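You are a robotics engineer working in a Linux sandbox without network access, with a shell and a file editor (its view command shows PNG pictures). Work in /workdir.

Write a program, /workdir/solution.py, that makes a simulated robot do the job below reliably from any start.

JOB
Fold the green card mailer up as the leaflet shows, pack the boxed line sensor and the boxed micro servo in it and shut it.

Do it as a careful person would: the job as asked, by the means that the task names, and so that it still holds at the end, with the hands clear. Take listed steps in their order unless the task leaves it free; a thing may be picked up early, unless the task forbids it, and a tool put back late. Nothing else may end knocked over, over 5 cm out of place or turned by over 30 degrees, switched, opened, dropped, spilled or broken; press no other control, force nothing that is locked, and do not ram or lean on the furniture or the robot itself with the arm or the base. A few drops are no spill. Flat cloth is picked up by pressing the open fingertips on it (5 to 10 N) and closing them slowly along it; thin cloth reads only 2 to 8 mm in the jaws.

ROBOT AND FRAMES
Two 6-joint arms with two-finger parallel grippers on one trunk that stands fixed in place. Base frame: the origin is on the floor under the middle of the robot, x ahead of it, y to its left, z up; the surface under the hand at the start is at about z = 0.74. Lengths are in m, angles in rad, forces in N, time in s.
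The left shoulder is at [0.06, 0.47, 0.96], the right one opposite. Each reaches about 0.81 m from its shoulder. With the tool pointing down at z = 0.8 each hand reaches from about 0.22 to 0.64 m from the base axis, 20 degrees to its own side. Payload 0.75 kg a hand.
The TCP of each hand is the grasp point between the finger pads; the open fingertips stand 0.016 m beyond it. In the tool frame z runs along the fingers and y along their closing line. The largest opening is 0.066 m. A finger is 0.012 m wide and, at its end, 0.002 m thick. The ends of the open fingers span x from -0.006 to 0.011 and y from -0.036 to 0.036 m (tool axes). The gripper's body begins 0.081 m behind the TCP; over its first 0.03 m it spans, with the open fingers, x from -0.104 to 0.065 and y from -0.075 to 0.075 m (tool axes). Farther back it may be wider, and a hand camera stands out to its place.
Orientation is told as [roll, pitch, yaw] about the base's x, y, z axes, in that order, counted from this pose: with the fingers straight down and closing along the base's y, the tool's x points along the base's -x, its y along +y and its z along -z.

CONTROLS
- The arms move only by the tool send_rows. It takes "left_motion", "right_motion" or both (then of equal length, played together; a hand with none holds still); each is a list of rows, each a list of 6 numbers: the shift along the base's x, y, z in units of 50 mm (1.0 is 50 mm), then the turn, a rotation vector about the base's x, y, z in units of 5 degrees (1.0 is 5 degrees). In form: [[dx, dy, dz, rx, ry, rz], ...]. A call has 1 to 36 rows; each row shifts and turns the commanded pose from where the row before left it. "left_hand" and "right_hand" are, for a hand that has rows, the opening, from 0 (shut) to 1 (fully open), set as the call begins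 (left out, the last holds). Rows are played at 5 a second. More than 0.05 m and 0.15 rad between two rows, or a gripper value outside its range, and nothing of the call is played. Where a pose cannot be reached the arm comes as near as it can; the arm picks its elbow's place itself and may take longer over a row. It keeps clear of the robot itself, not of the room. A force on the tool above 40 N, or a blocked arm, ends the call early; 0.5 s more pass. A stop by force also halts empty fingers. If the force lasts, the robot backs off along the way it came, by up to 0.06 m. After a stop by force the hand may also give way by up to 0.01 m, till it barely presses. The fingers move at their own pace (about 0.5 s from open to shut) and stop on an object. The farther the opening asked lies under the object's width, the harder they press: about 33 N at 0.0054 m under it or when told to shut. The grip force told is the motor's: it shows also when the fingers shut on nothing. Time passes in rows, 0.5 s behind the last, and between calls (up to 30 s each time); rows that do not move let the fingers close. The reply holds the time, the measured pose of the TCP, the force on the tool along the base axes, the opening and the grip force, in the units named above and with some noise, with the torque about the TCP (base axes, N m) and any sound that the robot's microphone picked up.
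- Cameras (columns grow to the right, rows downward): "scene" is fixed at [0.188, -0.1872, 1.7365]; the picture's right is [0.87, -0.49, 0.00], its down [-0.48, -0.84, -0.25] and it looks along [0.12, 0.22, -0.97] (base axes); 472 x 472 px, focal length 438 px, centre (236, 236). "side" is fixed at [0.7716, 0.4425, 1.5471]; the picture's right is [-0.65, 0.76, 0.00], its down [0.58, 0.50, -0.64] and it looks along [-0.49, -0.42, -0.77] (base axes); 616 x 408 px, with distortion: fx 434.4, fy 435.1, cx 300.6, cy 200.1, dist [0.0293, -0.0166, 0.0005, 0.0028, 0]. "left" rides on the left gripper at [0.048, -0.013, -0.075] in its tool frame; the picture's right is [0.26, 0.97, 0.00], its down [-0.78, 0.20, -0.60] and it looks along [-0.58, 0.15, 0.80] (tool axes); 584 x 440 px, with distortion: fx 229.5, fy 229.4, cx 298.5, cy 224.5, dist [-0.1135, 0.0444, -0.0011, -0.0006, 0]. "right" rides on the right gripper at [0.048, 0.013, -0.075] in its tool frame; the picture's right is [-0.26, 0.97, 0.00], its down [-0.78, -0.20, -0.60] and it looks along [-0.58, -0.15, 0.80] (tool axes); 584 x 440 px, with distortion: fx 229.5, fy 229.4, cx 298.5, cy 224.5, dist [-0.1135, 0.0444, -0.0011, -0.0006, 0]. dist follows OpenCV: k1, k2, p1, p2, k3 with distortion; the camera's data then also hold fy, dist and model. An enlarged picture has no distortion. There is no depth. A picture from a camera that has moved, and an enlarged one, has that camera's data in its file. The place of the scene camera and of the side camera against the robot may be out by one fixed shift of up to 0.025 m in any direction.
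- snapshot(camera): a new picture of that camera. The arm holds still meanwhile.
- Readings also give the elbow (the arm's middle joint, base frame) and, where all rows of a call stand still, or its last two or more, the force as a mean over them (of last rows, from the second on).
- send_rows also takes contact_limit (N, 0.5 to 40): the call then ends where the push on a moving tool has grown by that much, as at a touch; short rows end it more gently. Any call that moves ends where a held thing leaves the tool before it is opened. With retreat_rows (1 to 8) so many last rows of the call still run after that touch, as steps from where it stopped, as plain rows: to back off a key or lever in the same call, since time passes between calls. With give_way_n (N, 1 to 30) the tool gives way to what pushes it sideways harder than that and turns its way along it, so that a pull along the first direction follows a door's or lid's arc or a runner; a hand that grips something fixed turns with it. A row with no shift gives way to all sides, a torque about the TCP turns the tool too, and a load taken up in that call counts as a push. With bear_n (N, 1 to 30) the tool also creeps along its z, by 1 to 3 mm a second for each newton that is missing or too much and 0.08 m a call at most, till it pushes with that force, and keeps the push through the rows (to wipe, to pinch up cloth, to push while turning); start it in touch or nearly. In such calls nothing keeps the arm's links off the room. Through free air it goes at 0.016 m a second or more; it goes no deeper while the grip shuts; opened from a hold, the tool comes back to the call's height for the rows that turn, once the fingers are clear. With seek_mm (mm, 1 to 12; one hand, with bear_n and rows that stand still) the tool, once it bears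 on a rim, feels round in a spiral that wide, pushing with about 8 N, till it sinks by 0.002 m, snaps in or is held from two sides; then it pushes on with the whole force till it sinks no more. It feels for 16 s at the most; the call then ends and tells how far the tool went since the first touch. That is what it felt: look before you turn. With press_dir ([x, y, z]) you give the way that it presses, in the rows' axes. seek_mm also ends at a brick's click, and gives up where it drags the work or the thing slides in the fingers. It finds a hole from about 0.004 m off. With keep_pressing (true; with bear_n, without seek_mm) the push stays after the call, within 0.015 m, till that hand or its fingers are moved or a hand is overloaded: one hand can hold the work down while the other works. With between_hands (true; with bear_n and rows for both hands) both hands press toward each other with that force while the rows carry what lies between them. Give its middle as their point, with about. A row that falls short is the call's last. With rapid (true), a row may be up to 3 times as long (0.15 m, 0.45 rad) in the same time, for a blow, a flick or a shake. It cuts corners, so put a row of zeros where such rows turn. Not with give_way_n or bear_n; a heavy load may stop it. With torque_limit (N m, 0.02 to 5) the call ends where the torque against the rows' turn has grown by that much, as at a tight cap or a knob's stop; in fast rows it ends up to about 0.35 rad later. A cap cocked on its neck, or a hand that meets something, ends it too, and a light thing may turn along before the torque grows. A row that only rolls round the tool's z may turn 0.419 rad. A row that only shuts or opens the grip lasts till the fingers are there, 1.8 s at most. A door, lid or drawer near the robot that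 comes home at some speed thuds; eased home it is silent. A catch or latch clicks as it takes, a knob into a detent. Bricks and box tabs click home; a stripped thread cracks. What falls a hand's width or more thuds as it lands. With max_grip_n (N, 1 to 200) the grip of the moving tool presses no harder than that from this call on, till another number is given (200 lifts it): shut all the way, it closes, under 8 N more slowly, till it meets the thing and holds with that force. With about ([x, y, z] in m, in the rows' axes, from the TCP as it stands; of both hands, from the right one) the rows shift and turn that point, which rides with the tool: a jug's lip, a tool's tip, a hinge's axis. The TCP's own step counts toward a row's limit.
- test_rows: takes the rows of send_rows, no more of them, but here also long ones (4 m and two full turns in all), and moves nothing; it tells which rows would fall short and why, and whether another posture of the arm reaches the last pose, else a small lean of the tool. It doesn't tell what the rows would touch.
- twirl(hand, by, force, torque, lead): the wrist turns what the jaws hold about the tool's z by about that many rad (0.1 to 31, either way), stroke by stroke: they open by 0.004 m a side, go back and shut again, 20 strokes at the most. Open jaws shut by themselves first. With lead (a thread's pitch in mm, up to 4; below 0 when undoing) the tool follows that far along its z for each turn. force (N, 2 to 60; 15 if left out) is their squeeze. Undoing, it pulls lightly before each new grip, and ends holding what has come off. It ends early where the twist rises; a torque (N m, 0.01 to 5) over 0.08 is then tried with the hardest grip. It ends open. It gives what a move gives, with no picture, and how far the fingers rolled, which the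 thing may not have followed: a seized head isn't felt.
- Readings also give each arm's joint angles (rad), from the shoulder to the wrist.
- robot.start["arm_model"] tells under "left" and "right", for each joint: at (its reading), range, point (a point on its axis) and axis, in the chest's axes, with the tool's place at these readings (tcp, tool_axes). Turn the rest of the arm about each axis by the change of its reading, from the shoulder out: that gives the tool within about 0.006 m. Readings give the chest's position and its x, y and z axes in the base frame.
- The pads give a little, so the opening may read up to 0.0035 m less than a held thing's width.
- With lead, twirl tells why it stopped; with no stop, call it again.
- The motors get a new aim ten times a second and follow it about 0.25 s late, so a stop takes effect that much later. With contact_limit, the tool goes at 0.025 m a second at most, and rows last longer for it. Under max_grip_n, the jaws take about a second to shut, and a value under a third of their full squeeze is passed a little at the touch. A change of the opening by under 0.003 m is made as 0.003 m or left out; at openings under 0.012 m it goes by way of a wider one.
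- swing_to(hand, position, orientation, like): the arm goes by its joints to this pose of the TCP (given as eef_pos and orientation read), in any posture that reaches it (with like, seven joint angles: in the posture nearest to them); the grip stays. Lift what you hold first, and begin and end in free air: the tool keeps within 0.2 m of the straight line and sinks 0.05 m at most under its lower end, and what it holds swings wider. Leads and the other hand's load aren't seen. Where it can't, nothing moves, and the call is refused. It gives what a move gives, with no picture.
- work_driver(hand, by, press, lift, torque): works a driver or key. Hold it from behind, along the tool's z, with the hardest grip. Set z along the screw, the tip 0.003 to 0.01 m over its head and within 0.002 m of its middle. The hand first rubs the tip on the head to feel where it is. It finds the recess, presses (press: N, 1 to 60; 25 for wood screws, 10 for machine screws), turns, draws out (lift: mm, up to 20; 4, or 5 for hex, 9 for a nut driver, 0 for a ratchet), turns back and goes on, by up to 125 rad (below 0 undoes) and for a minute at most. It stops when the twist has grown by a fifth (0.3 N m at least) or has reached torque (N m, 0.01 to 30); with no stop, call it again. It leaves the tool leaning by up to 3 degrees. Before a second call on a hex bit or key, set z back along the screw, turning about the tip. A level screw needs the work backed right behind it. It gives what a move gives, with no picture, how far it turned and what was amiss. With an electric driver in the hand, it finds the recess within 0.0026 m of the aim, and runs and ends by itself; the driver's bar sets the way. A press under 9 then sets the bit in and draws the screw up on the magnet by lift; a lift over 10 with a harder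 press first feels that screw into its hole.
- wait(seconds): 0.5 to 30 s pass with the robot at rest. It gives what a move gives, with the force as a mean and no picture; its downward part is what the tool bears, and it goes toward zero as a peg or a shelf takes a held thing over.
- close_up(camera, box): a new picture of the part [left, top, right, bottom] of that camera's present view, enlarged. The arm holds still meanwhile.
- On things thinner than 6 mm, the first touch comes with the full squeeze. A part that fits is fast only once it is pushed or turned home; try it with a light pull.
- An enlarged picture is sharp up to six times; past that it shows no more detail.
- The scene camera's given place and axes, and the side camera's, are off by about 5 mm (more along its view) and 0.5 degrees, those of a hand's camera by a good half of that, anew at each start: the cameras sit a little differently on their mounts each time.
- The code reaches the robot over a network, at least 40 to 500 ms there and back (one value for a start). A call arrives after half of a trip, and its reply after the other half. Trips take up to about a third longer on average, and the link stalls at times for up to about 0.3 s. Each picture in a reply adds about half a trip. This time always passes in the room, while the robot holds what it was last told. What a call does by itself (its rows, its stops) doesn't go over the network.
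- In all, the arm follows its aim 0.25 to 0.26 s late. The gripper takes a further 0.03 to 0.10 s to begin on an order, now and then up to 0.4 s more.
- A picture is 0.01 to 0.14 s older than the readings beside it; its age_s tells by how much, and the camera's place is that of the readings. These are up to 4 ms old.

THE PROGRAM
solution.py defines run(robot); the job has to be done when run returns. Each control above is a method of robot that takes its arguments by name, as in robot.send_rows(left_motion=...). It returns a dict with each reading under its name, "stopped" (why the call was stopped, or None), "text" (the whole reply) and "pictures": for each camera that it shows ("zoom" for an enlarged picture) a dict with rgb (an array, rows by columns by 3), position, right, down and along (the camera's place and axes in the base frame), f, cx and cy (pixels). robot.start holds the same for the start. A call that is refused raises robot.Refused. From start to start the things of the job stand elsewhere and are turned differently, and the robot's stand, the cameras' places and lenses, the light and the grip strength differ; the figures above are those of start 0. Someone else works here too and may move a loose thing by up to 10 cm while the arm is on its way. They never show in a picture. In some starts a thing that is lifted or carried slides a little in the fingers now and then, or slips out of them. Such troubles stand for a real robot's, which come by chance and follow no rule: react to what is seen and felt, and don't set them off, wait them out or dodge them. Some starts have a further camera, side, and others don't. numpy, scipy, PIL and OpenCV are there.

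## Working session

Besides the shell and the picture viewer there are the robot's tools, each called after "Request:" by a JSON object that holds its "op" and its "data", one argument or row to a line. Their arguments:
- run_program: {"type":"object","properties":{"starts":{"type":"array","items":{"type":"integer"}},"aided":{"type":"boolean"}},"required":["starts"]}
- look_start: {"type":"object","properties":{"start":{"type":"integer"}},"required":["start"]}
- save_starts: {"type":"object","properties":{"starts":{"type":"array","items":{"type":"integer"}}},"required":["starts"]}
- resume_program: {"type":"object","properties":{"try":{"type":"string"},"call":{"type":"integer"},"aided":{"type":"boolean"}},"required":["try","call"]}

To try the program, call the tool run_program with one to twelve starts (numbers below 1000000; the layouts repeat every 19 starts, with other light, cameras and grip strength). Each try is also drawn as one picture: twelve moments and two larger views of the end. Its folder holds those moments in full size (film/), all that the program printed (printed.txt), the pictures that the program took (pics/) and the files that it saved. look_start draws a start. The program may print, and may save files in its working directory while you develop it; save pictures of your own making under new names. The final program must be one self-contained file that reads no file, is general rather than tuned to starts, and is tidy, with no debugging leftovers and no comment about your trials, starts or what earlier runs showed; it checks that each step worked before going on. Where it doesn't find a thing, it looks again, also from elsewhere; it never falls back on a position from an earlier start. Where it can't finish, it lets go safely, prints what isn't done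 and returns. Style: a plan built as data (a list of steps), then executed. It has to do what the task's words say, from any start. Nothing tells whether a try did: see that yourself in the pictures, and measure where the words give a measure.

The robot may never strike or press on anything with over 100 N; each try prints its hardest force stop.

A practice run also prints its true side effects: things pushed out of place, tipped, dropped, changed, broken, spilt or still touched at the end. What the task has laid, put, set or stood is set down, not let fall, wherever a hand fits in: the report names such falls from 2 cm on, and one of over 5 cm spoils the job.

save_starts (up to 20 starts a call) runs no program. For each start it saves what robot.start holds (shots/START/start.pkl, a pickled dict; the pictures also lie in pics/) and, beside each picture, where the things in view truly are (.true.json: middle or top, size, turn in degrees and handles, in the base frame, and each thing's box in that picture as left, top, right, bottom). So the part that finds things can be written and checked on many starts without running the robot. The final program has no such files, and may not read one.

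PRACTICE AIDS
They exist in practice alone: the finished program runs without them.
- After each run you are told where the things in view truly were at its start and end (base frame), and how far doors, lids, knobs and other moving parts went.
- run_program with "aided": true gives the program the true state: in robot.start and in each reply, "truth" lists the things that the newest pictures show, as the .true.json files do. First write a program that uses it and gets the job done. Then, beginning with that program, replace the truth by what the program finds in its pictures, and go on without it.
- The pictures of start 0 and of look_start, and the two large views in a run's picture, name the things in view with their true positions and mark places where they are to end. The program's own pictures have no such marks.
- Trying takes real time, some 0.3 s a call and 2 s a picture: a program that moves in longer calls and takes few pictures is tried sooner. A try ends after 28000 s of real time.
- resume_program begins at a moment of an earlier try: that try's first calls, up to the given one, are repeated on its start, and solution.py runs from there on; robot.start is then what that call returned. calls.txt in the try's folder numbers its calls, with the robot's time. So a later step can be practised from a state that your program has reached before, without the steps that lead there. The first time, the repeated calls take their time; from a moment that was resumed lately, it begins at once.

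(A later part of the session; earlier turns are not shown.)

```bash
cd /workdir; ls; ls w; cat w/base.py
```

```text
pics
runs
shots
solution.py
start0
w
D.pkl
base.py
blank.png
e1.py
e2.py
e3.py
e4.py
e5.py
kin.py
leaf.png
m.png
m1.png
m2.png
model.py
mont.py
rect.png
t.py
vis.py
import numpy as np, json, cv2, time
from scipy.spatial.transform import Rotation as Rot
R0=np.diag([-1.,1,-1])
def rot_of(rpy): return Rot.from_euler('xyz',rpy).as_matrix()@R0
def rpy_of(R): return Rot.from_matrix(R@R0).as_euler('xyz')
def rv(v): return Rot.from_rotvec(v).as_matrix()
def unit(v): v=np.asarray(v,float); return v/np.linalg.norm(v)
def frame(z,y):
    z=unit(z); y=np.asarray(y,float); y=unit(y-z*(y@z)); return np.column_stack([np.cross(y,z),y,z])
def f3(v,n=1): return '['+' '.join(f'{x:.{n}f}' for x in np.ravel(v))+']'
class Bot:
    def __init__(s,robot):
        s.r=robot; s.last=robot.start
        s.cmd={h:s.pose(h) for h in('left','right')}
    def pose(s,h): return np.array(s.last[h+'_eef_pos']),rot_of(s.last[h+'_orientation'])
    def move(s,speed=0.02,turn=0.1,settle=0,**kw):
        paths={h:kw.pop(h) for h in('left','right') if h in kw}
        rows={h:[] for h in paths}
        for k in range(max(len(p) for p in paths.values())):
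            seg={}
            for h,p in paths.items():
                P,R=p[min(k,len(p)-1)]
                seg[h]=(np.array(P)-s.cmd[h][0],Rot.from_matrix(R@s.cmd[h][1].T).as_rotvec()); s.cmd[h]=(np.array(P,float),R)
            n=int(max(1,np.ceil(max(max(np.linalg.norm(d)/speed,np.linalg.norm(w)/turn) for d,w in seg.values()))))
            for h,(d,w) in seg.items(): rows[h]+=[list(d/n/0.05)+list(w/n/np.radians(5))]*n
        for h in rows: rows[h]+=[[0]*6]*settle
        N=len(rows[h])
        for i in range(0,N,36):
            s.last=s.r.send_rows(**{h+'_motion':rows[h][i:i+36] for h in rows},**kw)
            if s.last['stopped']:
                print('STOPPED',s.last['stopped'])
                for h in rows: s.cmd[h]=s.pose(h)
                break
        with open('log.jsonl','a') as f:
            f.write(json.dumps({'cmd':{h:[s.cmd[h][0].tolist(),s.cmd[h][1].tolist()] for h in s.cmd},'r':{k:v for k,v in s.last.items() if k not in('pictures',)}})+'\n')
        return s.last
    def show(s,h,tag=''):
        p,R=s.pose(h); c,Rc=s.cmd[h]
        print(tag,h,'t',s.last['time_s'],'pos',f3(p*1e3),'err',f3((p-c)*1e3),'rerr',f3(np.degrees(Rot.from_matrix(R@Rc.T).as_rotvec())),'F',s.last[h+'_wrist_force'],'w',s.last[h+'_grip_width'])
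def project(c,P):
    d=np.atleast_2d(P)-c['position']; z=d@c['along']; x=d@c['right']/z; y=d@c['down']/z
    if 'dist' in c:
        k1,k2,p1,p2,k3=c['dist']; r2=x*x+y*y; g=1+k1*r2+k2*r2*r2
        x,y=x*g+2*p1*x*y+p2*(r2+2*x*x),y*g+p1*(r2+2*y*y)+2*p2*x*y
    return np.column_stack([c['cx']+c['f']*x,c['cy']+c.get('fy',c['f'])*y])
def zoom(robot,cam,P,size):
    c=robot.start['pictures'][cam]; u,v=project(c,P)[0]; H,W=c['rgb'].shape[:2]
    r=size/2*c['f']/((np.array(P)-c['position'])@c['along']); rx=r*W/H
    u=np.clip(u,rx,W-rx); v=np.clip(v,r,H-r)
    return robot.close_up(camera=cam,box=[int(u-rx),int(v-r),int(u+rx),int(v+r)])
STD=('stops so','time_s','left_','right_','left joints','right joints','chest','taken')
def extra(r): return [l for l in r['text'].split('\n') if not l.startswith(STD)]
SH={'left':np.array([0.06,0.47,0.96]),'right':np.array([0.06,-0.47,0.96])}
def lean(az,tilt,y):
    az,tilt=np.radians([az,tilt]); return frame((np.sin(tilt)*np.cos(az),np.sin(tilt)*np.sin(az),-np.cos(tilt)),y)
def tip(P,R): return (np.array(P,float)-0.016*R[:,2],R)
def short(n):
    return n.replace('green card mailer','').replace('right','R').replace('left','L').replace(' wall','').replace(' ','')
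def angles(r): return {short(t['name']):t['now'] for t in r.get('truth',[]) if 'now' in t}
def state(r):
    o=''
    for t in r.get('truth',[]):
        if t['name']=='green card mailer': o=f"M{f3(np.array(t['centre'])*1e3,0)}{t['yaw']:.0f}/{t['tilt']} "
    return o+' '.join(f'{k}={v:.0f}' for k,v in sorted(angles(r).items()) if abs(v)>0.6)

def mk(b):
    def mv(tag,**k):
        r=b.move(**k); o=tag
        for h in('left','right'):
            if h in k:
                p,R=b.pose(h); c,Rc=b.cmd[h]; t=p+0.016*R[:,2]
                o+=f" {h[0]}tip{f3(t*1e3)} e{f3((t-c-0.016*Rc[:,2])*1e3,0)} F{f3(r[h+'_wrist_force'],0)}"
        print(o,state(r),*extra(r)); return r
    return mv
def load(f):
    c=json.load(open(f[:-4]+'.json')); c={k:(np.array(v) if isinstance(v,list) else v) for k,v in c.items()}
    c['rgb']=cv2.imread(f)[:,:,::-1].copy(); return c
```

```bash
cd /workdir; cat w/kin.py; cat w/model.py; cat w/vis.py
```

```text
L1=np.hypot(0.3,0.05955); A1=np.arctan2(0.05955,0.3); L2=0.3; L3=0.1997
def ry(a): c,s=np.cos(a),np.sin(a); return np.array([[c,0,s],[0,1,0],[-s,0,c]])
def rz(a): c,s=np.cos(a),np.sin(a); return np.array([[c,-s,0],[s,c,0],[0,0,1]])
def rx(a): c,s=np.cos(a),np.sin(a); return np.array([[1,0,0],[0,c,-s],[0,s,c]])
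E=np.array([[0,0,1.],[0,1,0],[-1,0,0]])
def fk(h,q):
    """q = six joints. Returns tcp, R, elbow, wrist."""
    g=1 if h=='right' else -1
    A=rz(g*q[0])@ry(q[1]); el=SH[h]+A@[0.05955,0,0.3]
    B=A@ry(q[2]-np.pi/2+0.0); wr=el+B@[L2,0,0]
    C=B@rx(g*q[3])@ry(q[4])@rx(g*q[5]); R=C@E
    return wr+L3*R[:,2],R,el,wr
def ik(h,p,R,flip=False):
    g=1 if h=='right' else -1
    w=np.array(p)-L3*R[:,2]-SH[h]; az=np.arctan2(w[1],w[0]); r=np.hypot(w[0],w[1]); d=np.hypot(r,w[2])
    if d>L1+L2: return None
    e=np.arctan2(w[2],r)+np.arccos((L1*L1+d*d-L2*L2)/(2*L1*d)); q1=np.pi/2-e-A1
    slope=np.arctan2(L1*np.sin(e)-w[2],r-L1*np.cos(e)); q2=slope-q1+np.pi/2
    M=(rz(az)@ry(slope)).T@R@E.T
    s=-1 if flip else 1
    b=s*np.arccos(np.clip(M[0,0],-1,1)); a=np.arctan2(s*M[1,0],-s*M[2,0]); c=np.arctan2(s*M[0,1],s*M[0,2])
    return np.array([g*az,q1,q2,g*a,b,g*c])
TIP=np.array([0.0036,0,0.0156])
def jac(h,q):
    """Jacobian of the fingertip."""
    p,R=fk(h,q)[:2]; p=p+R@TIP; J=np.zeros((6,6))
    for j in range(6):
        d=np.zeros(6); d[j]=1e-6; p2,R2=fk(h,q+d)[:2]; D=R2@R.T
        J[:3,j]=(p2+R2@TIP-p)/1e-6; J[3:,j]=np.array([D[2,1],D[0,2],D[1,0]])/1e-6
    return J
CARD=0.003
def _mirror(pts): return [(u,-v) for u,v in pts]
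def _panels():
    """name -> (parent, hinge point, hinge axis, outline); flat blank, mm, u towards the lid, v to the left."""
    def both(half): return half+_mirror(half)[::-1]
    notch=[(-113.4+11*np.cos(a),11.2*np.sin(a)) for a in np.radians([15,45,70,90])]
    P={'base':(None,(0,0),(1,0),both([(-54,93.3),(54.1,93.3)])),
       'front':('base',(-54,0),(0,1),both(notch+[(-113.4,91.2),(-54,91.2)])),
       'back':('base',(54.1,0),(0,-1),both([(54.1,91.2),(114.3,91.2)])),
       'lid':('back',(113,0),(0,-1),both([(113,83.3),(218.8,83.3)])),
       'tuck':('lid',(217.4,0),(0,-1),both([(217.4,77.7),(249,77.7),(257.2,76),(264.8,70.9),(269.2,64.1),(270.9,55.8)]))}
    ear=[(57.6,89.9),(57.6,135.8),(61.8,140.3),(95.5,140.2),(109.8,115),(111.2,89.9)]
    side={'outer':('base',93.3,[(-55.6,93.3),(-55.6,153.8),(55.6,153.8),(55.6,93.3)]),
          'top':('outer',152.3,[(-51.5,152.3),(-51.5,159.2),(51.5,159.2),(51.5,152.3)]),
          'inner':('top',159.15,[(-51.4,159.2),(-48.4,216.9),(-40,216.9),(-16,216.9),(16,216.9),(40,216.9),(48.4,216.9),(51.4,159.2)]),
          'fear':('front',89.9,[(-u,v) for u,v in ear]),'bear':('back',89.9,ear),
          'wing':('lid',81.85,[(116.5,81.85),(117.7,90.7),(121.6,99.2),(128,107.6),(137,116.3),(149,125.1),(160.8,132.3),(193.5,132.3),(212.2,81.85)])}
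    for s,g in(('L',1),('R',-1)):
        for n,(par,v,pts) in side.items():
            P[s+n]=(s+par if par in side else par,(0,g*v),(g,0),pts if g>0 else _mirror(pts))
    return {n:(par,np.array([*p,0])*1e-3,np.array([*a,0.]),np.array([(u,v,0) for u,v in pts])*1e-3) for n,(par,p,a,pts) in P.items()}
PANELS=_panels()
def place_panels(pose,fold):
    """pose = (x, y, z of the card's mid-plane, yaw); fold = {panel: degrees}. -> {panel: (R, t)}"""
    out={'base':(rz(pose[3]),np.array(pose[:3],float))}
    for n,(par,p,a,_) in PANELS.items():
        if par:
            R,t=out[par]; H=rv(a*np.radians(fold.get(n,0))); out[n]=(R@H,t+R@(p-H@p))
    return out
def inside(poly,pts):
    x,y=pts[:,0:1],pts[:,1:2]; a=poly; b=np.roll(poly,-1,0)
    with np.errstate(divide='ignore',invalid='ignore'):
        hit=((a[:,1]>y)!=(b[:,1]>y))&(x<a[:,0]+(y-a[:,1])*(b[:,0]-a[:,0])/(b[:,1]-a[:,1]))
    return hit.sum(1)%2==1
def _rim(step=0.004):
    rows=[]
    for n,(_,_,_,poly) in PANELS.items():
        for a,b in zip(poly,np.roll(poly,-1,0)):
            L=np.linalg.norm(b-a); t=(b-a)/L; o=np.array([t[1],-t[0],0])
            if inside(poly,((a+b)/2+3e-4*o)[None])[0]: o=-o
            k=max(1,int((L-0.002)/step))
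            for s in (np.arange(k)+0.5)/k:
                p=a+(b-a)*s
                if n[1:]=='inner' and abs(p[1])>0.216 and 0.015<abs(p[0])<0.041: continue
                rows.append((n,p,t,o))
    names=np.array([r[0] for r in rows]); P,T,O=(np.array([r[i] for r in rows]) for i in(1,2,3))
    free=np.ones(len(P),bool)
    for d in(0.001,0.004,0.007):
        for n in PANELS: free&=~inside(PANELS[n][3],P+d*O)
    return names,P,T,O,free
RIM=_rim()
def sample(img,uv):
    uv=np.asarray(uv,np.float32)-0.5
    return cv2.remap(img,uv[...,0],uv[...,1],cv2.INTER_LINEAR,borderMode=cv2.BORDER_CONSTANT,borderValue=(np.nan,)*3)
def is_green(c):
    return (c[...,1]>1.12*c[...,0]+2)&(c[...,1]>1.04*c[...,2])
def moved(cam,d,about):
    """The camera turned by d[3:] about a point and shifted by d[:3]."""
    Q=rv(d[3:]); c=dict(cam); c['position']=about+Q@(cam['position']-about)+d[:3]
    for k in('right','down','along'): c[k]=Q@cam[k]
    return c
def in_view(cam,P):
    d=P-cam['position']; z=d@cam['along']
    return (z>0.02)&(np.hypot(d@cam['right'],d@cam['down'])<1.9*z)
def find_edges(cam,img,P,T,O,N,reach):
    """For rim points (mid-plane), find the card's outline against the bench along the picture normal."""
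    uv=project(cam,P); t=project(cam,P+1e-4*T)-uv; n=np.column_stack([t[:,1],-t[:,0]]); n/=np.linalg.norm(n,axis=1)[:,None]
    n*=np.sign(((project(cam,P+1e-4*O)-uv)*n).sum(1))[:,None]
    w=((project(cam,P+CARD/2*N)-uv)*n).sum(1)
    Q=P+np.sign(w)[:,None]*CARD/2*N; uv=project(cam,Q)
    facing=((cam['position']-P)*O).sum(1)>0
    gap=np.where(facing,np.round(2*np.abs(w)),0).astype(int).clip(0,20)+3
    m=24; s=np.arange(-reach-m,reach+5); c=sample(img,uv[:,None]+s[None,:,None]*n[:,None])
    red=c[...,0]; k=np.arange(m,m+2*reach+1); i=np.arange(len(P))[:,None]
    step=(red[:,k+1]-red[:,k-1])/(red[:,k+1]+red[:,k-1]+40)
    green=is_green(c); out=c[:,k+3]
    ok=green[i,k[None]-gap[:,None]]&~green[:,k+3]&(out[...,0]>70)&(out[...,0]>out[...,1]*0.93)
    grad=np.nan_to_num(red[:,2:]-red[:,:-2])
    score=np.where(ok&(step>0.05),grad[:,k-1],0)*(1-0.5*np.abs(k-m-reach)/reach)
    j=score.argmax(1); i=i[:,0]; good=score[i,j]>0; j=j+m-1
    a,b,c_=grad[i,j-1],grad[i,j],grad[i,j+1]
    sub=np.clip(0.5*(a-c_)/np.minimum(a-2*b+c_,-1e-3),-1,1)
    return Q[good],n[good],((uv*n).sum(1)+s[j+1]+sub)[good]
def rim_points(pose,fold,panels):
    names,P,T,O,free=RIM; put=place_panels(pose,fold); out=[]
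    for n in panels:
        k=(names==n)&free; R,t=put[n]
        out.append((P[k]@R.T+t,T[k]@R.T,O[k]@R.T,np.tile(R[:,2],(k.sum(),1))))
    return [np.vstack(x) for x in zip(*out)]
def solve(res,x,prior,soft,rounds=4):
    """Robust Gauss-Newton: res(x) in pixels, prior = sigma of x about zero."""
    for _ in range(rounds):
        r=res(x); J=np.column_stack([(res(x+d)-r)/d.sum() for d in np.diag(np.minimum(prior*1e-3,1e-4))])
        w=1/(1+(r/soft)**2); H=(J.T*w)@J/9+np.diag(prior**-2.)
        x=x-np.linalg.solve(H,(J.T*w)@r/9+x/prior**2)
    return x,res(x),np.linalg.inv(H)
def fit_camera(cam,pose,fold,panels,about,prior,reaches=(24,14,8,4,3)):
    img=cv2.GaussianBlur(cam['rgb'].astype(np.float32),(0,0),0.6); pts=rim_points(pose,fold,panels); x=np.zeros(6)
    for reach in reaches:
        c=moved(cam,x,about); k=in_view(c,pts[0])
        if k.sum()<12: return None
        Q,n,d=find_edges(c,img,*[p[k] for p in pts],reach)
        if len(d)<12: return None
        x,r,C=solve(lambda x:(project(moved(cam,x,about),Q)*n).sum(1)-d,x,prior,reach/6)
    return x,r,C,Q
```

View /workdir/start0/pics/000_scene.png

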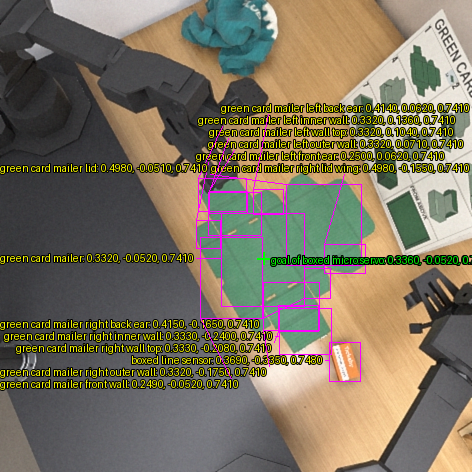

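View /workdir/w/leaf.png

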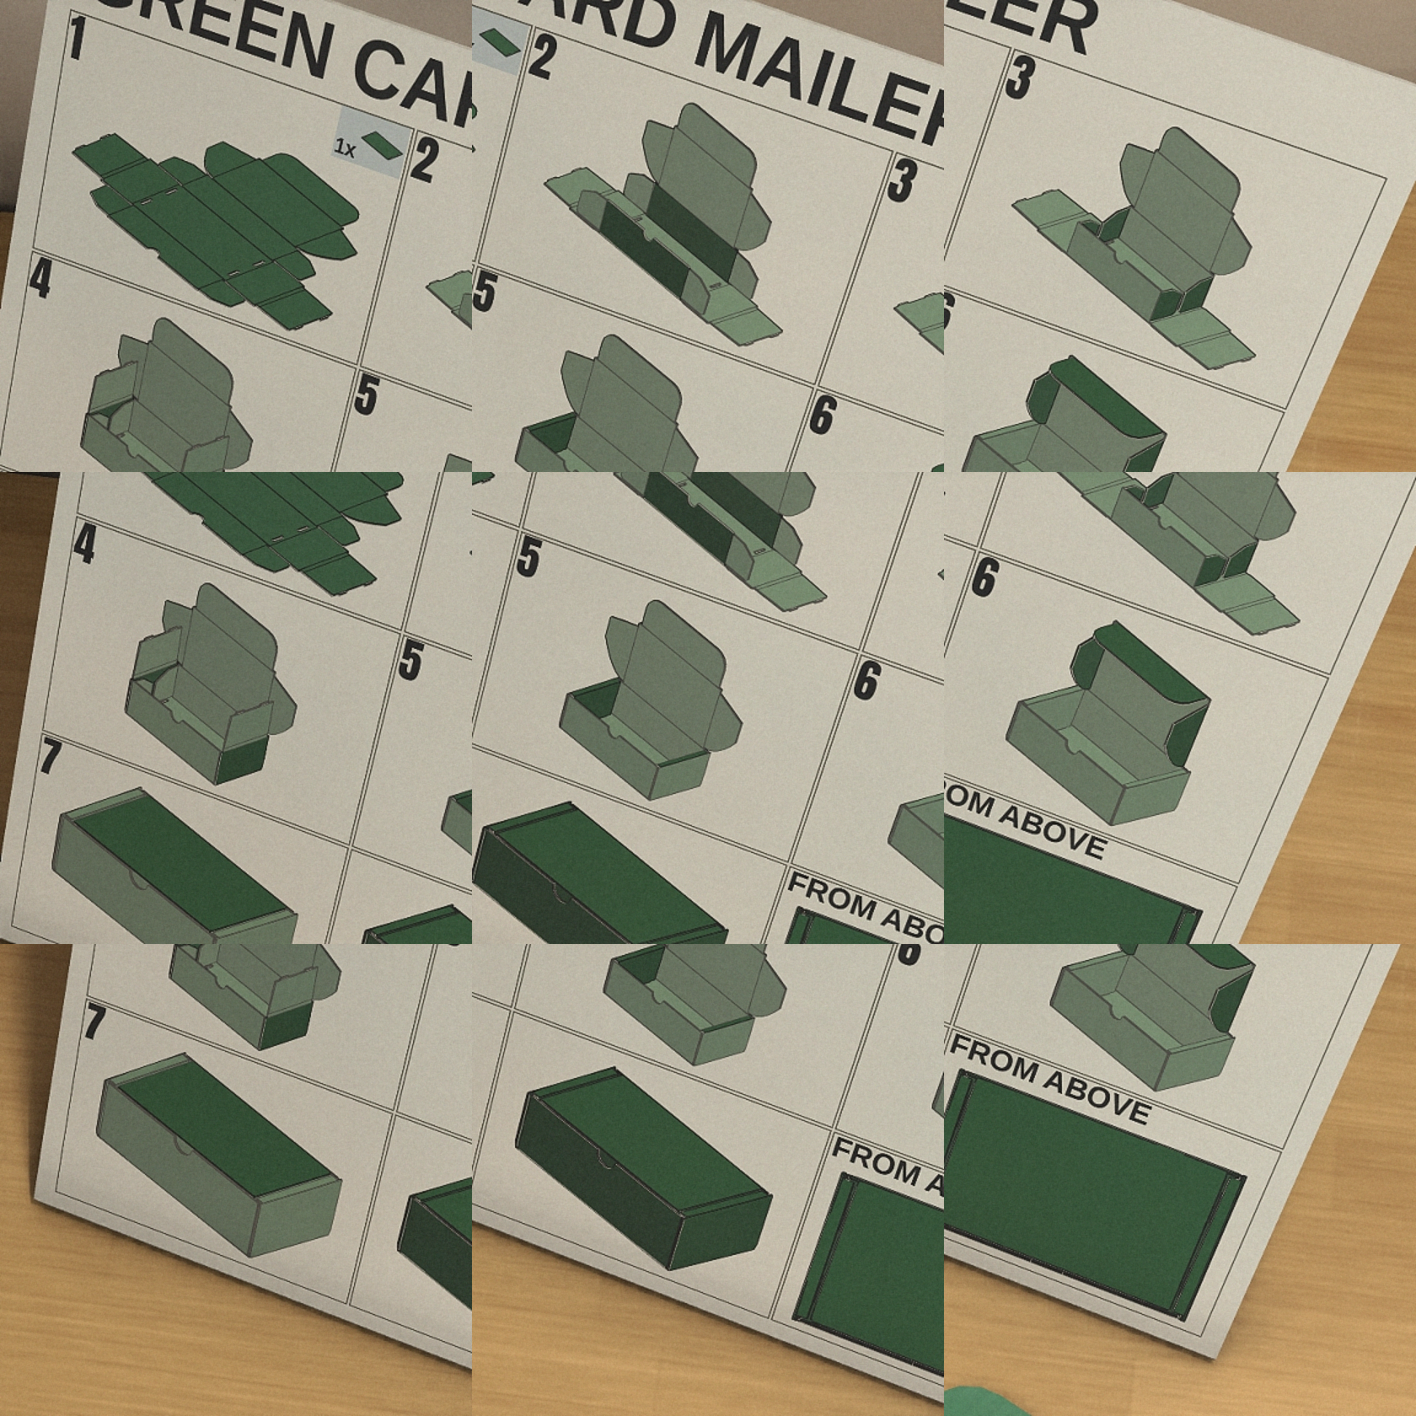

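View /workdir/w/blank.png

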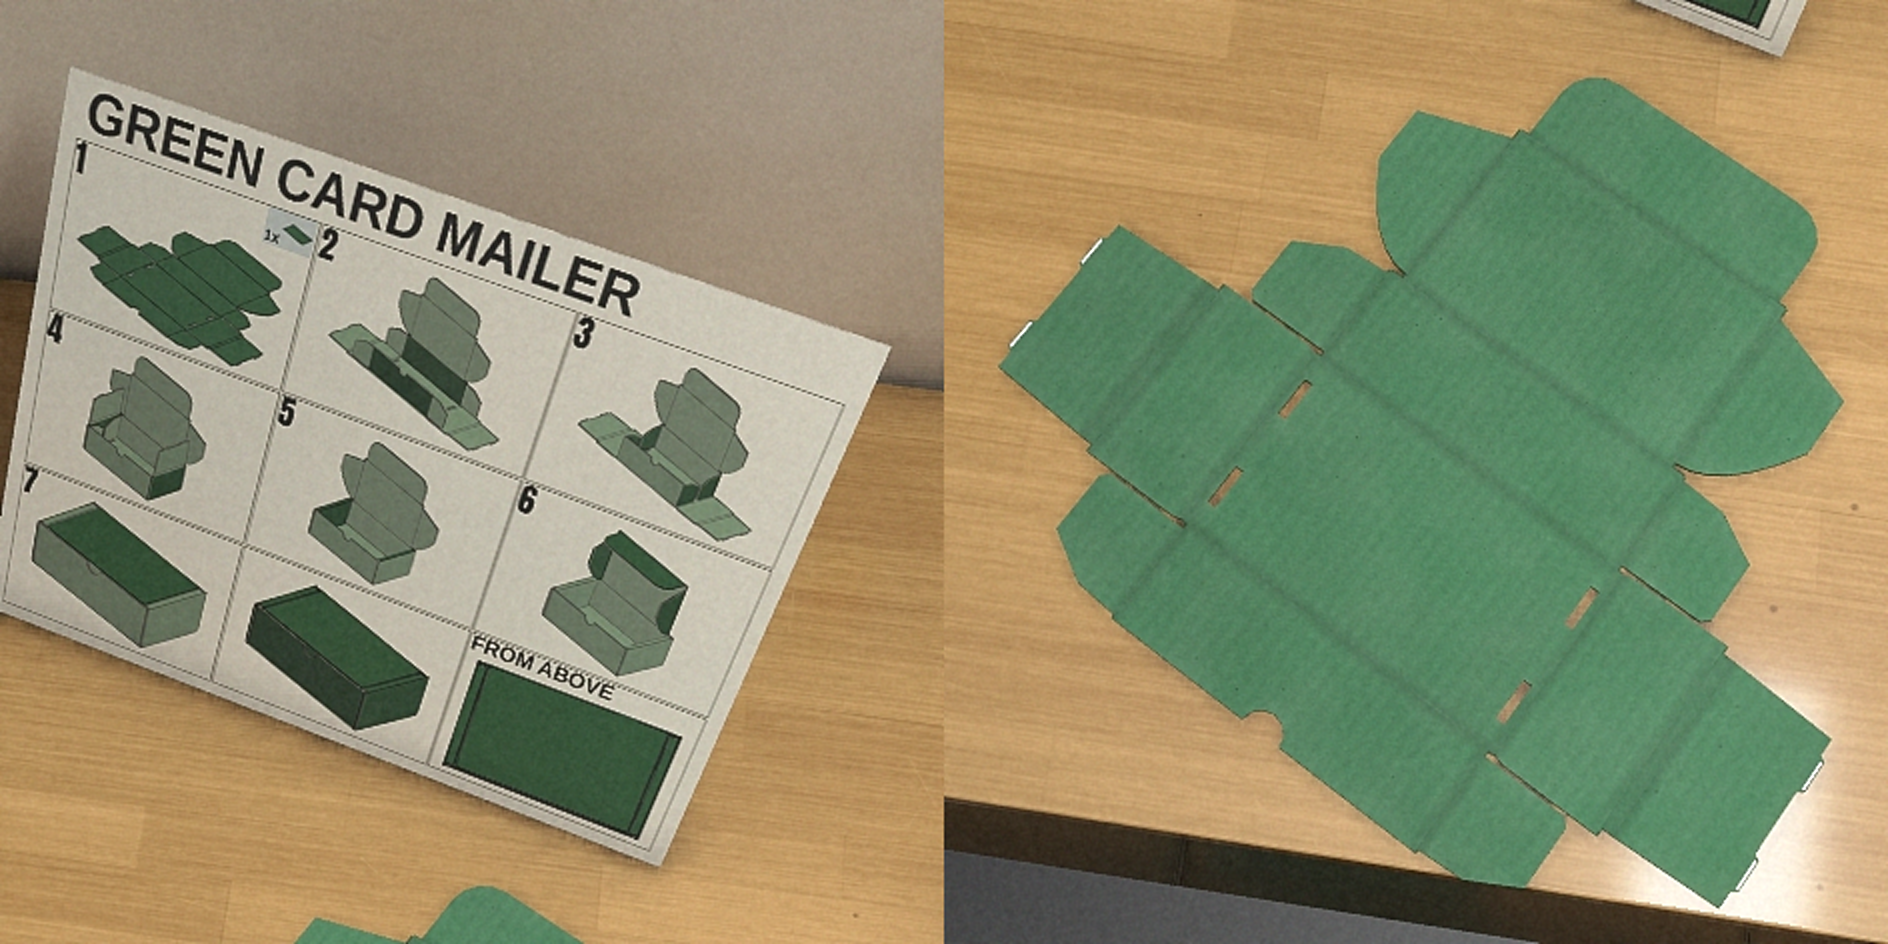

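```bash
cd /workdir; cat w/e5.py; echo ------; cat w/e4.py; echo -----; cat w/t.py; ls runs; cat shots/7/pics/000_scene.true.json | head -c 3000
```

```text
def run(robot):
    b=Bot(robot); mv=mk(b); t0=time.time()
    rng=np.random.default_rng(3)
    def sample(h,prev):
        g=1 if h=='left' else -1
        while True:
            P=np.array([rng.uniform(.33,.50),g*rng.uniform(0.07,.24),rng.uniform(.78,.86)])
            if prev is not None and rng.random()<0.5: P=np.clip(prev+rng.normal(0,.012,3),[.33,-1,.78],[.5,1,.86]); P[1]=g*max(g*P[1],0.07)
            az=rng.uniform(-120,10)*g; R=lean(az,rng.uniform(8,45),rz(rng.uniform(-1.2,0.6)*g)@[0,1,0])
            p,R=tip(P,R); q=ik(h,p,R)
            if q is None or q[4]<0.3 or abs(q[3])>1.7 or abs(q[5])>2.3 or q[2]<0.6 or q[1]>1.1: continue
            pts=np.array([p+R@[x,y,z] for x in(-.12,.07) for y in(-.08,.08) for z in(-.08,-.15)])
            if (pts[:,0]<0.24).any() or (g*pts[:,1]<0.02).any() or (pts[:,2]<.79).any(): continue
            return P,q
    prev={'left':None,'right':None}
    mv('park',left=[((0.36,0.2,0.92),R0)],right=[((0.36,-0.2,0.92),R0)],speed=0.04)
    for i in range(26):
        k={}
        for h in prev:
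            q0=ik(h,*b.cmd[h]); prev[h],q=sample(h,prev[h])
            k[h]=[fk(h,q0+(q-q0)*s)[:2] for s in np.linspace(0,1,7)[1:]]
        r=b.move(speed=0.04,turn=0.14,settle=1,**k)
        if extra(r): print(i,extra(r))
        for h in prev: robot.snapshot(camera=h)
    print('real',time.time()-t0)
------
def run(robot):
    b=Bot(robot); mv=mk(b); t0=time.time()
    mv('park',left=[((0.33,0.36,1.0),R0)],right=[((0.33,-0.36,1.0),R0)],speed=0.04)
    M=[t for t in robot.start['truth'] if t['name']=='green card mailer'][0]
    c=np.array(M['centre'])
    for u in (-0.05,0.08,0.21):
        for v in (-0.14,0,0.14):
            if u>0.2 and v: v*=0.5
            zoom(robot,'scene',c+[u,v,0],0.18)
    robot.snapshot(camera='scene')
    print('real',time.time()-t0)
    for h in('left','right'): robot.snapshot(camera=h)
    for g in (1,0.5,0.2,0):
        mv('g',left=[b.cmd['left']],right=[b.cmd['right']],left_hand=g,right_hand=g,settle=2)
        print(b.last['left_grip_width'],b.last['right_grip_width'])
        for h in('left','right'): robot.close_up(camera=h,box=[190,100,410,266])
-----
for f in('base','kin'): exec(open(f'w/{f}.py').read())
np.set_printoptions(precision=1,suppress=True,linewidth=150)
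def grav(h,q):
    F=np.zeros(6)
    def zs(q):
        p,R,el,wr=fk(h,q); return 9.81*(1.0*el[2]+0.7*wr[2]+0.9*(p-0.12*R[:,2]-0.01*R[:,0])[2])
    for j in range(6):
        d=np.zeros(6); d[j]=1e-5; F[j]=(zs(q+d)-zs(q-d))/2e-5
    return F
for run in ('010_start7','010_start0'):
  L=[json.loads(l) for l in open(f'runs/{run}/log.jsonl')]
  for h in('left','right'):
    qc=np.array([ik(h,*map(np.array,d['cmd'][h])) for d in L])
    Y=[]
    for d in L[1:]:
        R=rot_of(d['r'][h+'_orientation']); Rc=np.array(d['cmd'][h][1])
        Y.append(np.r_[np.array(d['r'][h+'_eef_pos'])+R@TIP-d['cmd'][h][0]-Rc@TIP,Rot.from_matrix(R@Rc.T).as_rotvec()])
    Y=np.array(Y); dq=np.diff(qc,axis=0); w=np.array([1,1,1,.2,.2,.2])
    for mode in(0,1,2):
        A=np.array([np.hstack([np.eye(6)*(mode!=2),jac(h,q)*np.tanh(d/0.015),jac(h,q)*(mode==2),jac(h,q)*grav(h,q)*(mode>0)]) for q,d in zip(qc[1:],dq)])
        AA=np.vstack([(A*w[:,None]).reshape(-1,24),np.eye(24)*0.05]); c=np.linalg.lstsq(AA,np.r_[(Y*w).ravel(),np.zeros(24)],rcond=None)[0]
        print(run[4:],h[0],mode,'sd',Y.std(0)[:3]*1e3,'res',(Y-A@c).std(0)*1e3,'cart',f3(c[:6]*1e3,0),'fr',f3(c[6:12]*1e3,0),'jb',f3(c[12:18]*1e3,0),'g',f3(c[18:]*1e3,0))
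002_start17
003_start0
004_start0
005_start0
006_start0
007_start0
008_start0
009_start7
010_start0
010_start7
{"time_s": 0.0, "things": [{"name": "green card mailer", "centre": [0.355, 0.01, 0.741], "size": [0.186, 0.108, 0.003], "yaw": -90.0, "tilt": 0, "foot_top_z": [0.74, 0.743], "box": [189, 211, 279, 270]}, {"name": "boxed line sensor", "centre": [0.456, -0.285, 0.748], "size": [0.072, 0.044, 0.016], "yaw": -122.0, "tilt": 0, "foot_top_z": [0.74, 0.756], "box": [83, 285, 123, 318]}, {"name": "green card mailer inside", "top": [0.359, 0.01, 0.743], "size": [0.142, 0.081], "yaw": -90.0}, {"name": "boxed micro servo", "centre": [0.414, 0.328, 0.748], "size": [0.058, 0.036, 0.017], "yaw": -103.0, "tilt": 0, "foot_top_z": [0.74, 0.757], "box": [366, 238, 395, 258]}, {"name": "green card mailer left outer wall", "centre": [0.355, 0.133, 0.741], "moves": "turns", "axis": [1.0, 0.0, 0.0], "pivot": [0.355, 0.104, 0.741], "now": -0.0, "shut_open": [90.0, 0.0], "box": [272, 207, 306, 259]}, {"name": "green card mailer left wall top", "centre": [0.355, 0.166, 0.741], "moves": "turns", "axis": [1.0, 0.0, 0.0], "pivot": [0.355, 0.163, 0.741], "now": 0.0, "shut_open": [90.0, 0.0], "box": [299, 209, 308, 254]}, {"name": "green card mailer left front ear", "centre": [0.273, 0.124, 0.741], "handles": [[0.277, 0.142, 0.741]], "moves": "turns", "axis": [1.0, 0.0, 0.0], "pivot": [0.271, 0.1, 0.741], "now": -0.0, "shut_open": [90.0, 0.0], "box": [267, 187, 292, 210]}, {"name": "green card mailer left inner wall", "centre": [0.355, 0.199, 0.741], "handles": [[0.355, 0.22, 0.741]], "moves": "turns", "axis": [1.0, 0.0, 0.0], "pivot": [0.355, 0.17, 0.741], "now": 0.0, "shut_open": [90.0, 0.0], "box": [301, 208, 321, 254]}, {"name": "green card mailer left back ear", "centre": [0.437, 0.124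, 0.741], "handles": [[0.434, 0.142, 0.741]], "moves": "turns", "axis": [1.0, 0.0, 0.0], "pivot": [0.44, 0.1, 0.741], "now": 0.0, "shut_open": [90.0, 0.0], "box": [277, 258, 302, 285]}, {"name": "green card mailer right wall top", "centre": [0.355, -0.145, 0.741], "moves": "turns", "axis": [-1.0, 0.0, 0.0], "pivot": [0.355, -0.142, 0.741], "now": 0.0, "shut_open": [90.0, 0.0], "box": [160, 226, 167, 272]}, {"name": "green card mailer right outer wall", "centre": [0.355, -0.113, 0.741], "moves": "turns", "axis": [-1.0, 0.0, 0.0], "pivot": [0.355, -0.083, 0.741], "now": -0.0, "shut_open": [90.0, 0.0], "box": [162, 221, 194, 273]}, {"name": "green card mailer right inner wall", "centre": [0.355, -0.178, 0.741], "handles": [[0.355, -0.199, 0.741]], "moves": "turns", "axis": [-1.0, 0.0, 0.0], "pivot": [0.355, -0.149, 0.741], "now": 0.0, "shut_open": [90.0, 0.0], "box": [136, 226, 164, 274]}, {"name": "green card mailer right front ear", "centre": [0.273, -0.103, 0.741], "handles": [[0.277, -0.121, 0.741]], "moves": "turns", "axis": [-1.0, 0.0, 0.0], "pivot": [0.271, -0.079, 0.741], "now": -0.0, "shut_open": [90.0, 0.0], "box": [167, 196, 191, 222]}, {"name": "green card mailer front wall", "centre": [0.272, 0.01, 0.741], "moves": "turns", "axis": [0.0, 1.0, 0.0], "pivot": [0.301, 0.01, 0.741], "
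```

```bash
cd /workdir; python3 w/t.py; cat runs/010_start7/calls.txt | head -8; python3 - <<'E'
import json
L=[json.loads(l) for l in open('runs/010_start7/log.jsonl')]
print(L[3]['r']['text'][:1500])
E
```

```text
start7 l 0 sd [2.  2.6 3.5] res [ 0.9  1.2  2.1  5.3 10.2  6.7] cart [-4 3 -3 -1 13 0] fr [-6 -8 -4 -1 -1 -7] jb [0 0 0 0 0 0] g [0 0 0 0 0 0]
start7 l 1 sd [2.  2.6 3.5] res [1.  1.  1.3 5.  9.9 6.2] cart [-0 1 7 -13 -5 -0] fr [-5 -11 -4 -2 -0 -6] jb [0 -0 0 0 -0 -0] g [0 -2 -0 8 -2 -11]
start7 l 2 sd [2.  2.6 3.5] res [ 0.9  1.1  1.3  5.1 10.4  6. ] cart [0 0 0 0 0 0] fr [-5 -10 -4 -2 1 -5] jb [-2 -25 2 8 -3 -6] g [-0 -3 -3 11 1 -5]
start7 r 0 sd [2.1 2.3 4.4] res [1.  1.  1.6 4.8 8.9 6.4] cart [-4 -3 -4 0 15 2] fr [-5 -11 -5 -0 1 -6] jb [0 0 0 0 0 0] g [0 0 0 0 0 0]
start7 r 1 sd [2.1 2.3 4.4] res [0.9 0.8 1.1 4.2 8.8 6.1] cart [-0 0 7 13 -4 2] fr [-4 -12 -4 -1 1 -6] jb [0 -0 -0 0 0 0] g [-0 -2 -2 -0 8 -7]
start7 r 2 sd [2.1 2.3 4.4] res [0.9 0.9 1.1 3.8 9.7 5.9] cart [0 0 0 0 0 0] fr [-5 -11 -5 -1 2 -5] jb [-1 -27 30 9 -1 -7] g [-0 -3 3 5 12 -6]
start0 l 0 sd [2.3 2.1 3.6] res [0.9 1.  2.  5.  9.2 5.3] cart [-5 4 -2 -2 16 -0] fr [-5 -9 -6 -2 -2 -7] jb [0 0 0 0 0 0] g [0 0 0 0 0 0]
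start0 l 1 sd [2.3 2.1 3.6] res [0.9 0.8 1.2 4.6 8.8 4.9] cart [-1 1 8 -15 -3 -1] fr [-5 -12 -6 -3 -1 -7] jb [0 -0 0 0 0 -0] g [0 -2 -1 4 -6 -10]
start0 l 2 sd [2.3 2.1 3.6] res [1.  1.  1.3 4.6 9.7 5.2] cart [0 0 0 0 0 0] fr [-4 -11 -5 -3 -0 -6] jb [-3 -21 -3 9 -1 -8] g [-0 -2 -6 6 -2 -6]
start0 r 0 sd [2.3 3.  4.4] res [0.7 1.2 1.5 7.5 6.1 5.9] cart [-3 -3 -3 -6 8 -1] fr [-6 -12 -7 1 1 -6] jb [0 0 0 0 0 0] g [0 0 0 0 0 0]
start0 r 1 sd [2.3 3.  4.4] res [0.9 1.  1.1 6.7 5.4 5.1] cart [0 -0 5 4 -7 -1] fr [-5 -12 -6 -1 1 -5] jb [-0 0 0 -0 0 -0] g [-0 -1 -2 15 11 -13]
start0 r 2 sd [2.3 3.  4.4] res [0.8 1.  1.2 6.4 5.6 4.6] cart [0 0 0 0 0 0] fr [-5 -12 -7 -1 1 -5] jb [-0 -19 11 0 -4 -0] g [-0 -2 -1 22 6 -8]
1 1.5 s send_rows
2 3.6 s send_rows
3 3.9 s snapshot
4 4.2 s snapshot
5 6.5 s send_rows
6 6.7 s snapshot
7 7.1 s snapshot
8 10.6 s send_rows
time_s: 10.6
left_eef_pos: [0.4218, 0.13, 0.7955]
left_orientation: [-0.143, -0.382, 0.159]
left_wrist_force: [2.8, -3.7, -2.7]
left_wrist_torque: [-0.02, 0.04, 0.01]
left_grip_width: 0.0661
left_gripper_force: 0.0
left_joint angles: [0.85, 0.562, 0.0, 1.754, -0.473, 0.545, 1.353]
left_elbow: [0.1992, 0.3122, 1.182]
right_eef_pos: [0.4252, -0.1931, 0.8419]
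right_orientation: [0.464, -0.562, 0.7]
right_wrist_force: [-0.3, 1.0, 0.9]
right_wrist_torque: [-0.01, 0.05, 0.04]
right_grip_width: 0.0661
right_gripper_force: 0.0
right_joint angles: [0.398, 0.41, 0.0, 1.976, 1.105, 0.689, -1.306]
right_elbow: [0.22, -0.4021, 1.211]
left joints allow a turn about the tool's z of: [4.363, -1.571]
right joints allow a turn about the tool's z of: [4.363, -1.745]
chest position: [0.0, -0.0002, 0.9599]
chest axes: [[1.0, 0.0, 0.0], [0.0, 1.0, 0.0], [0.0, 0.0, 1.0]]
```

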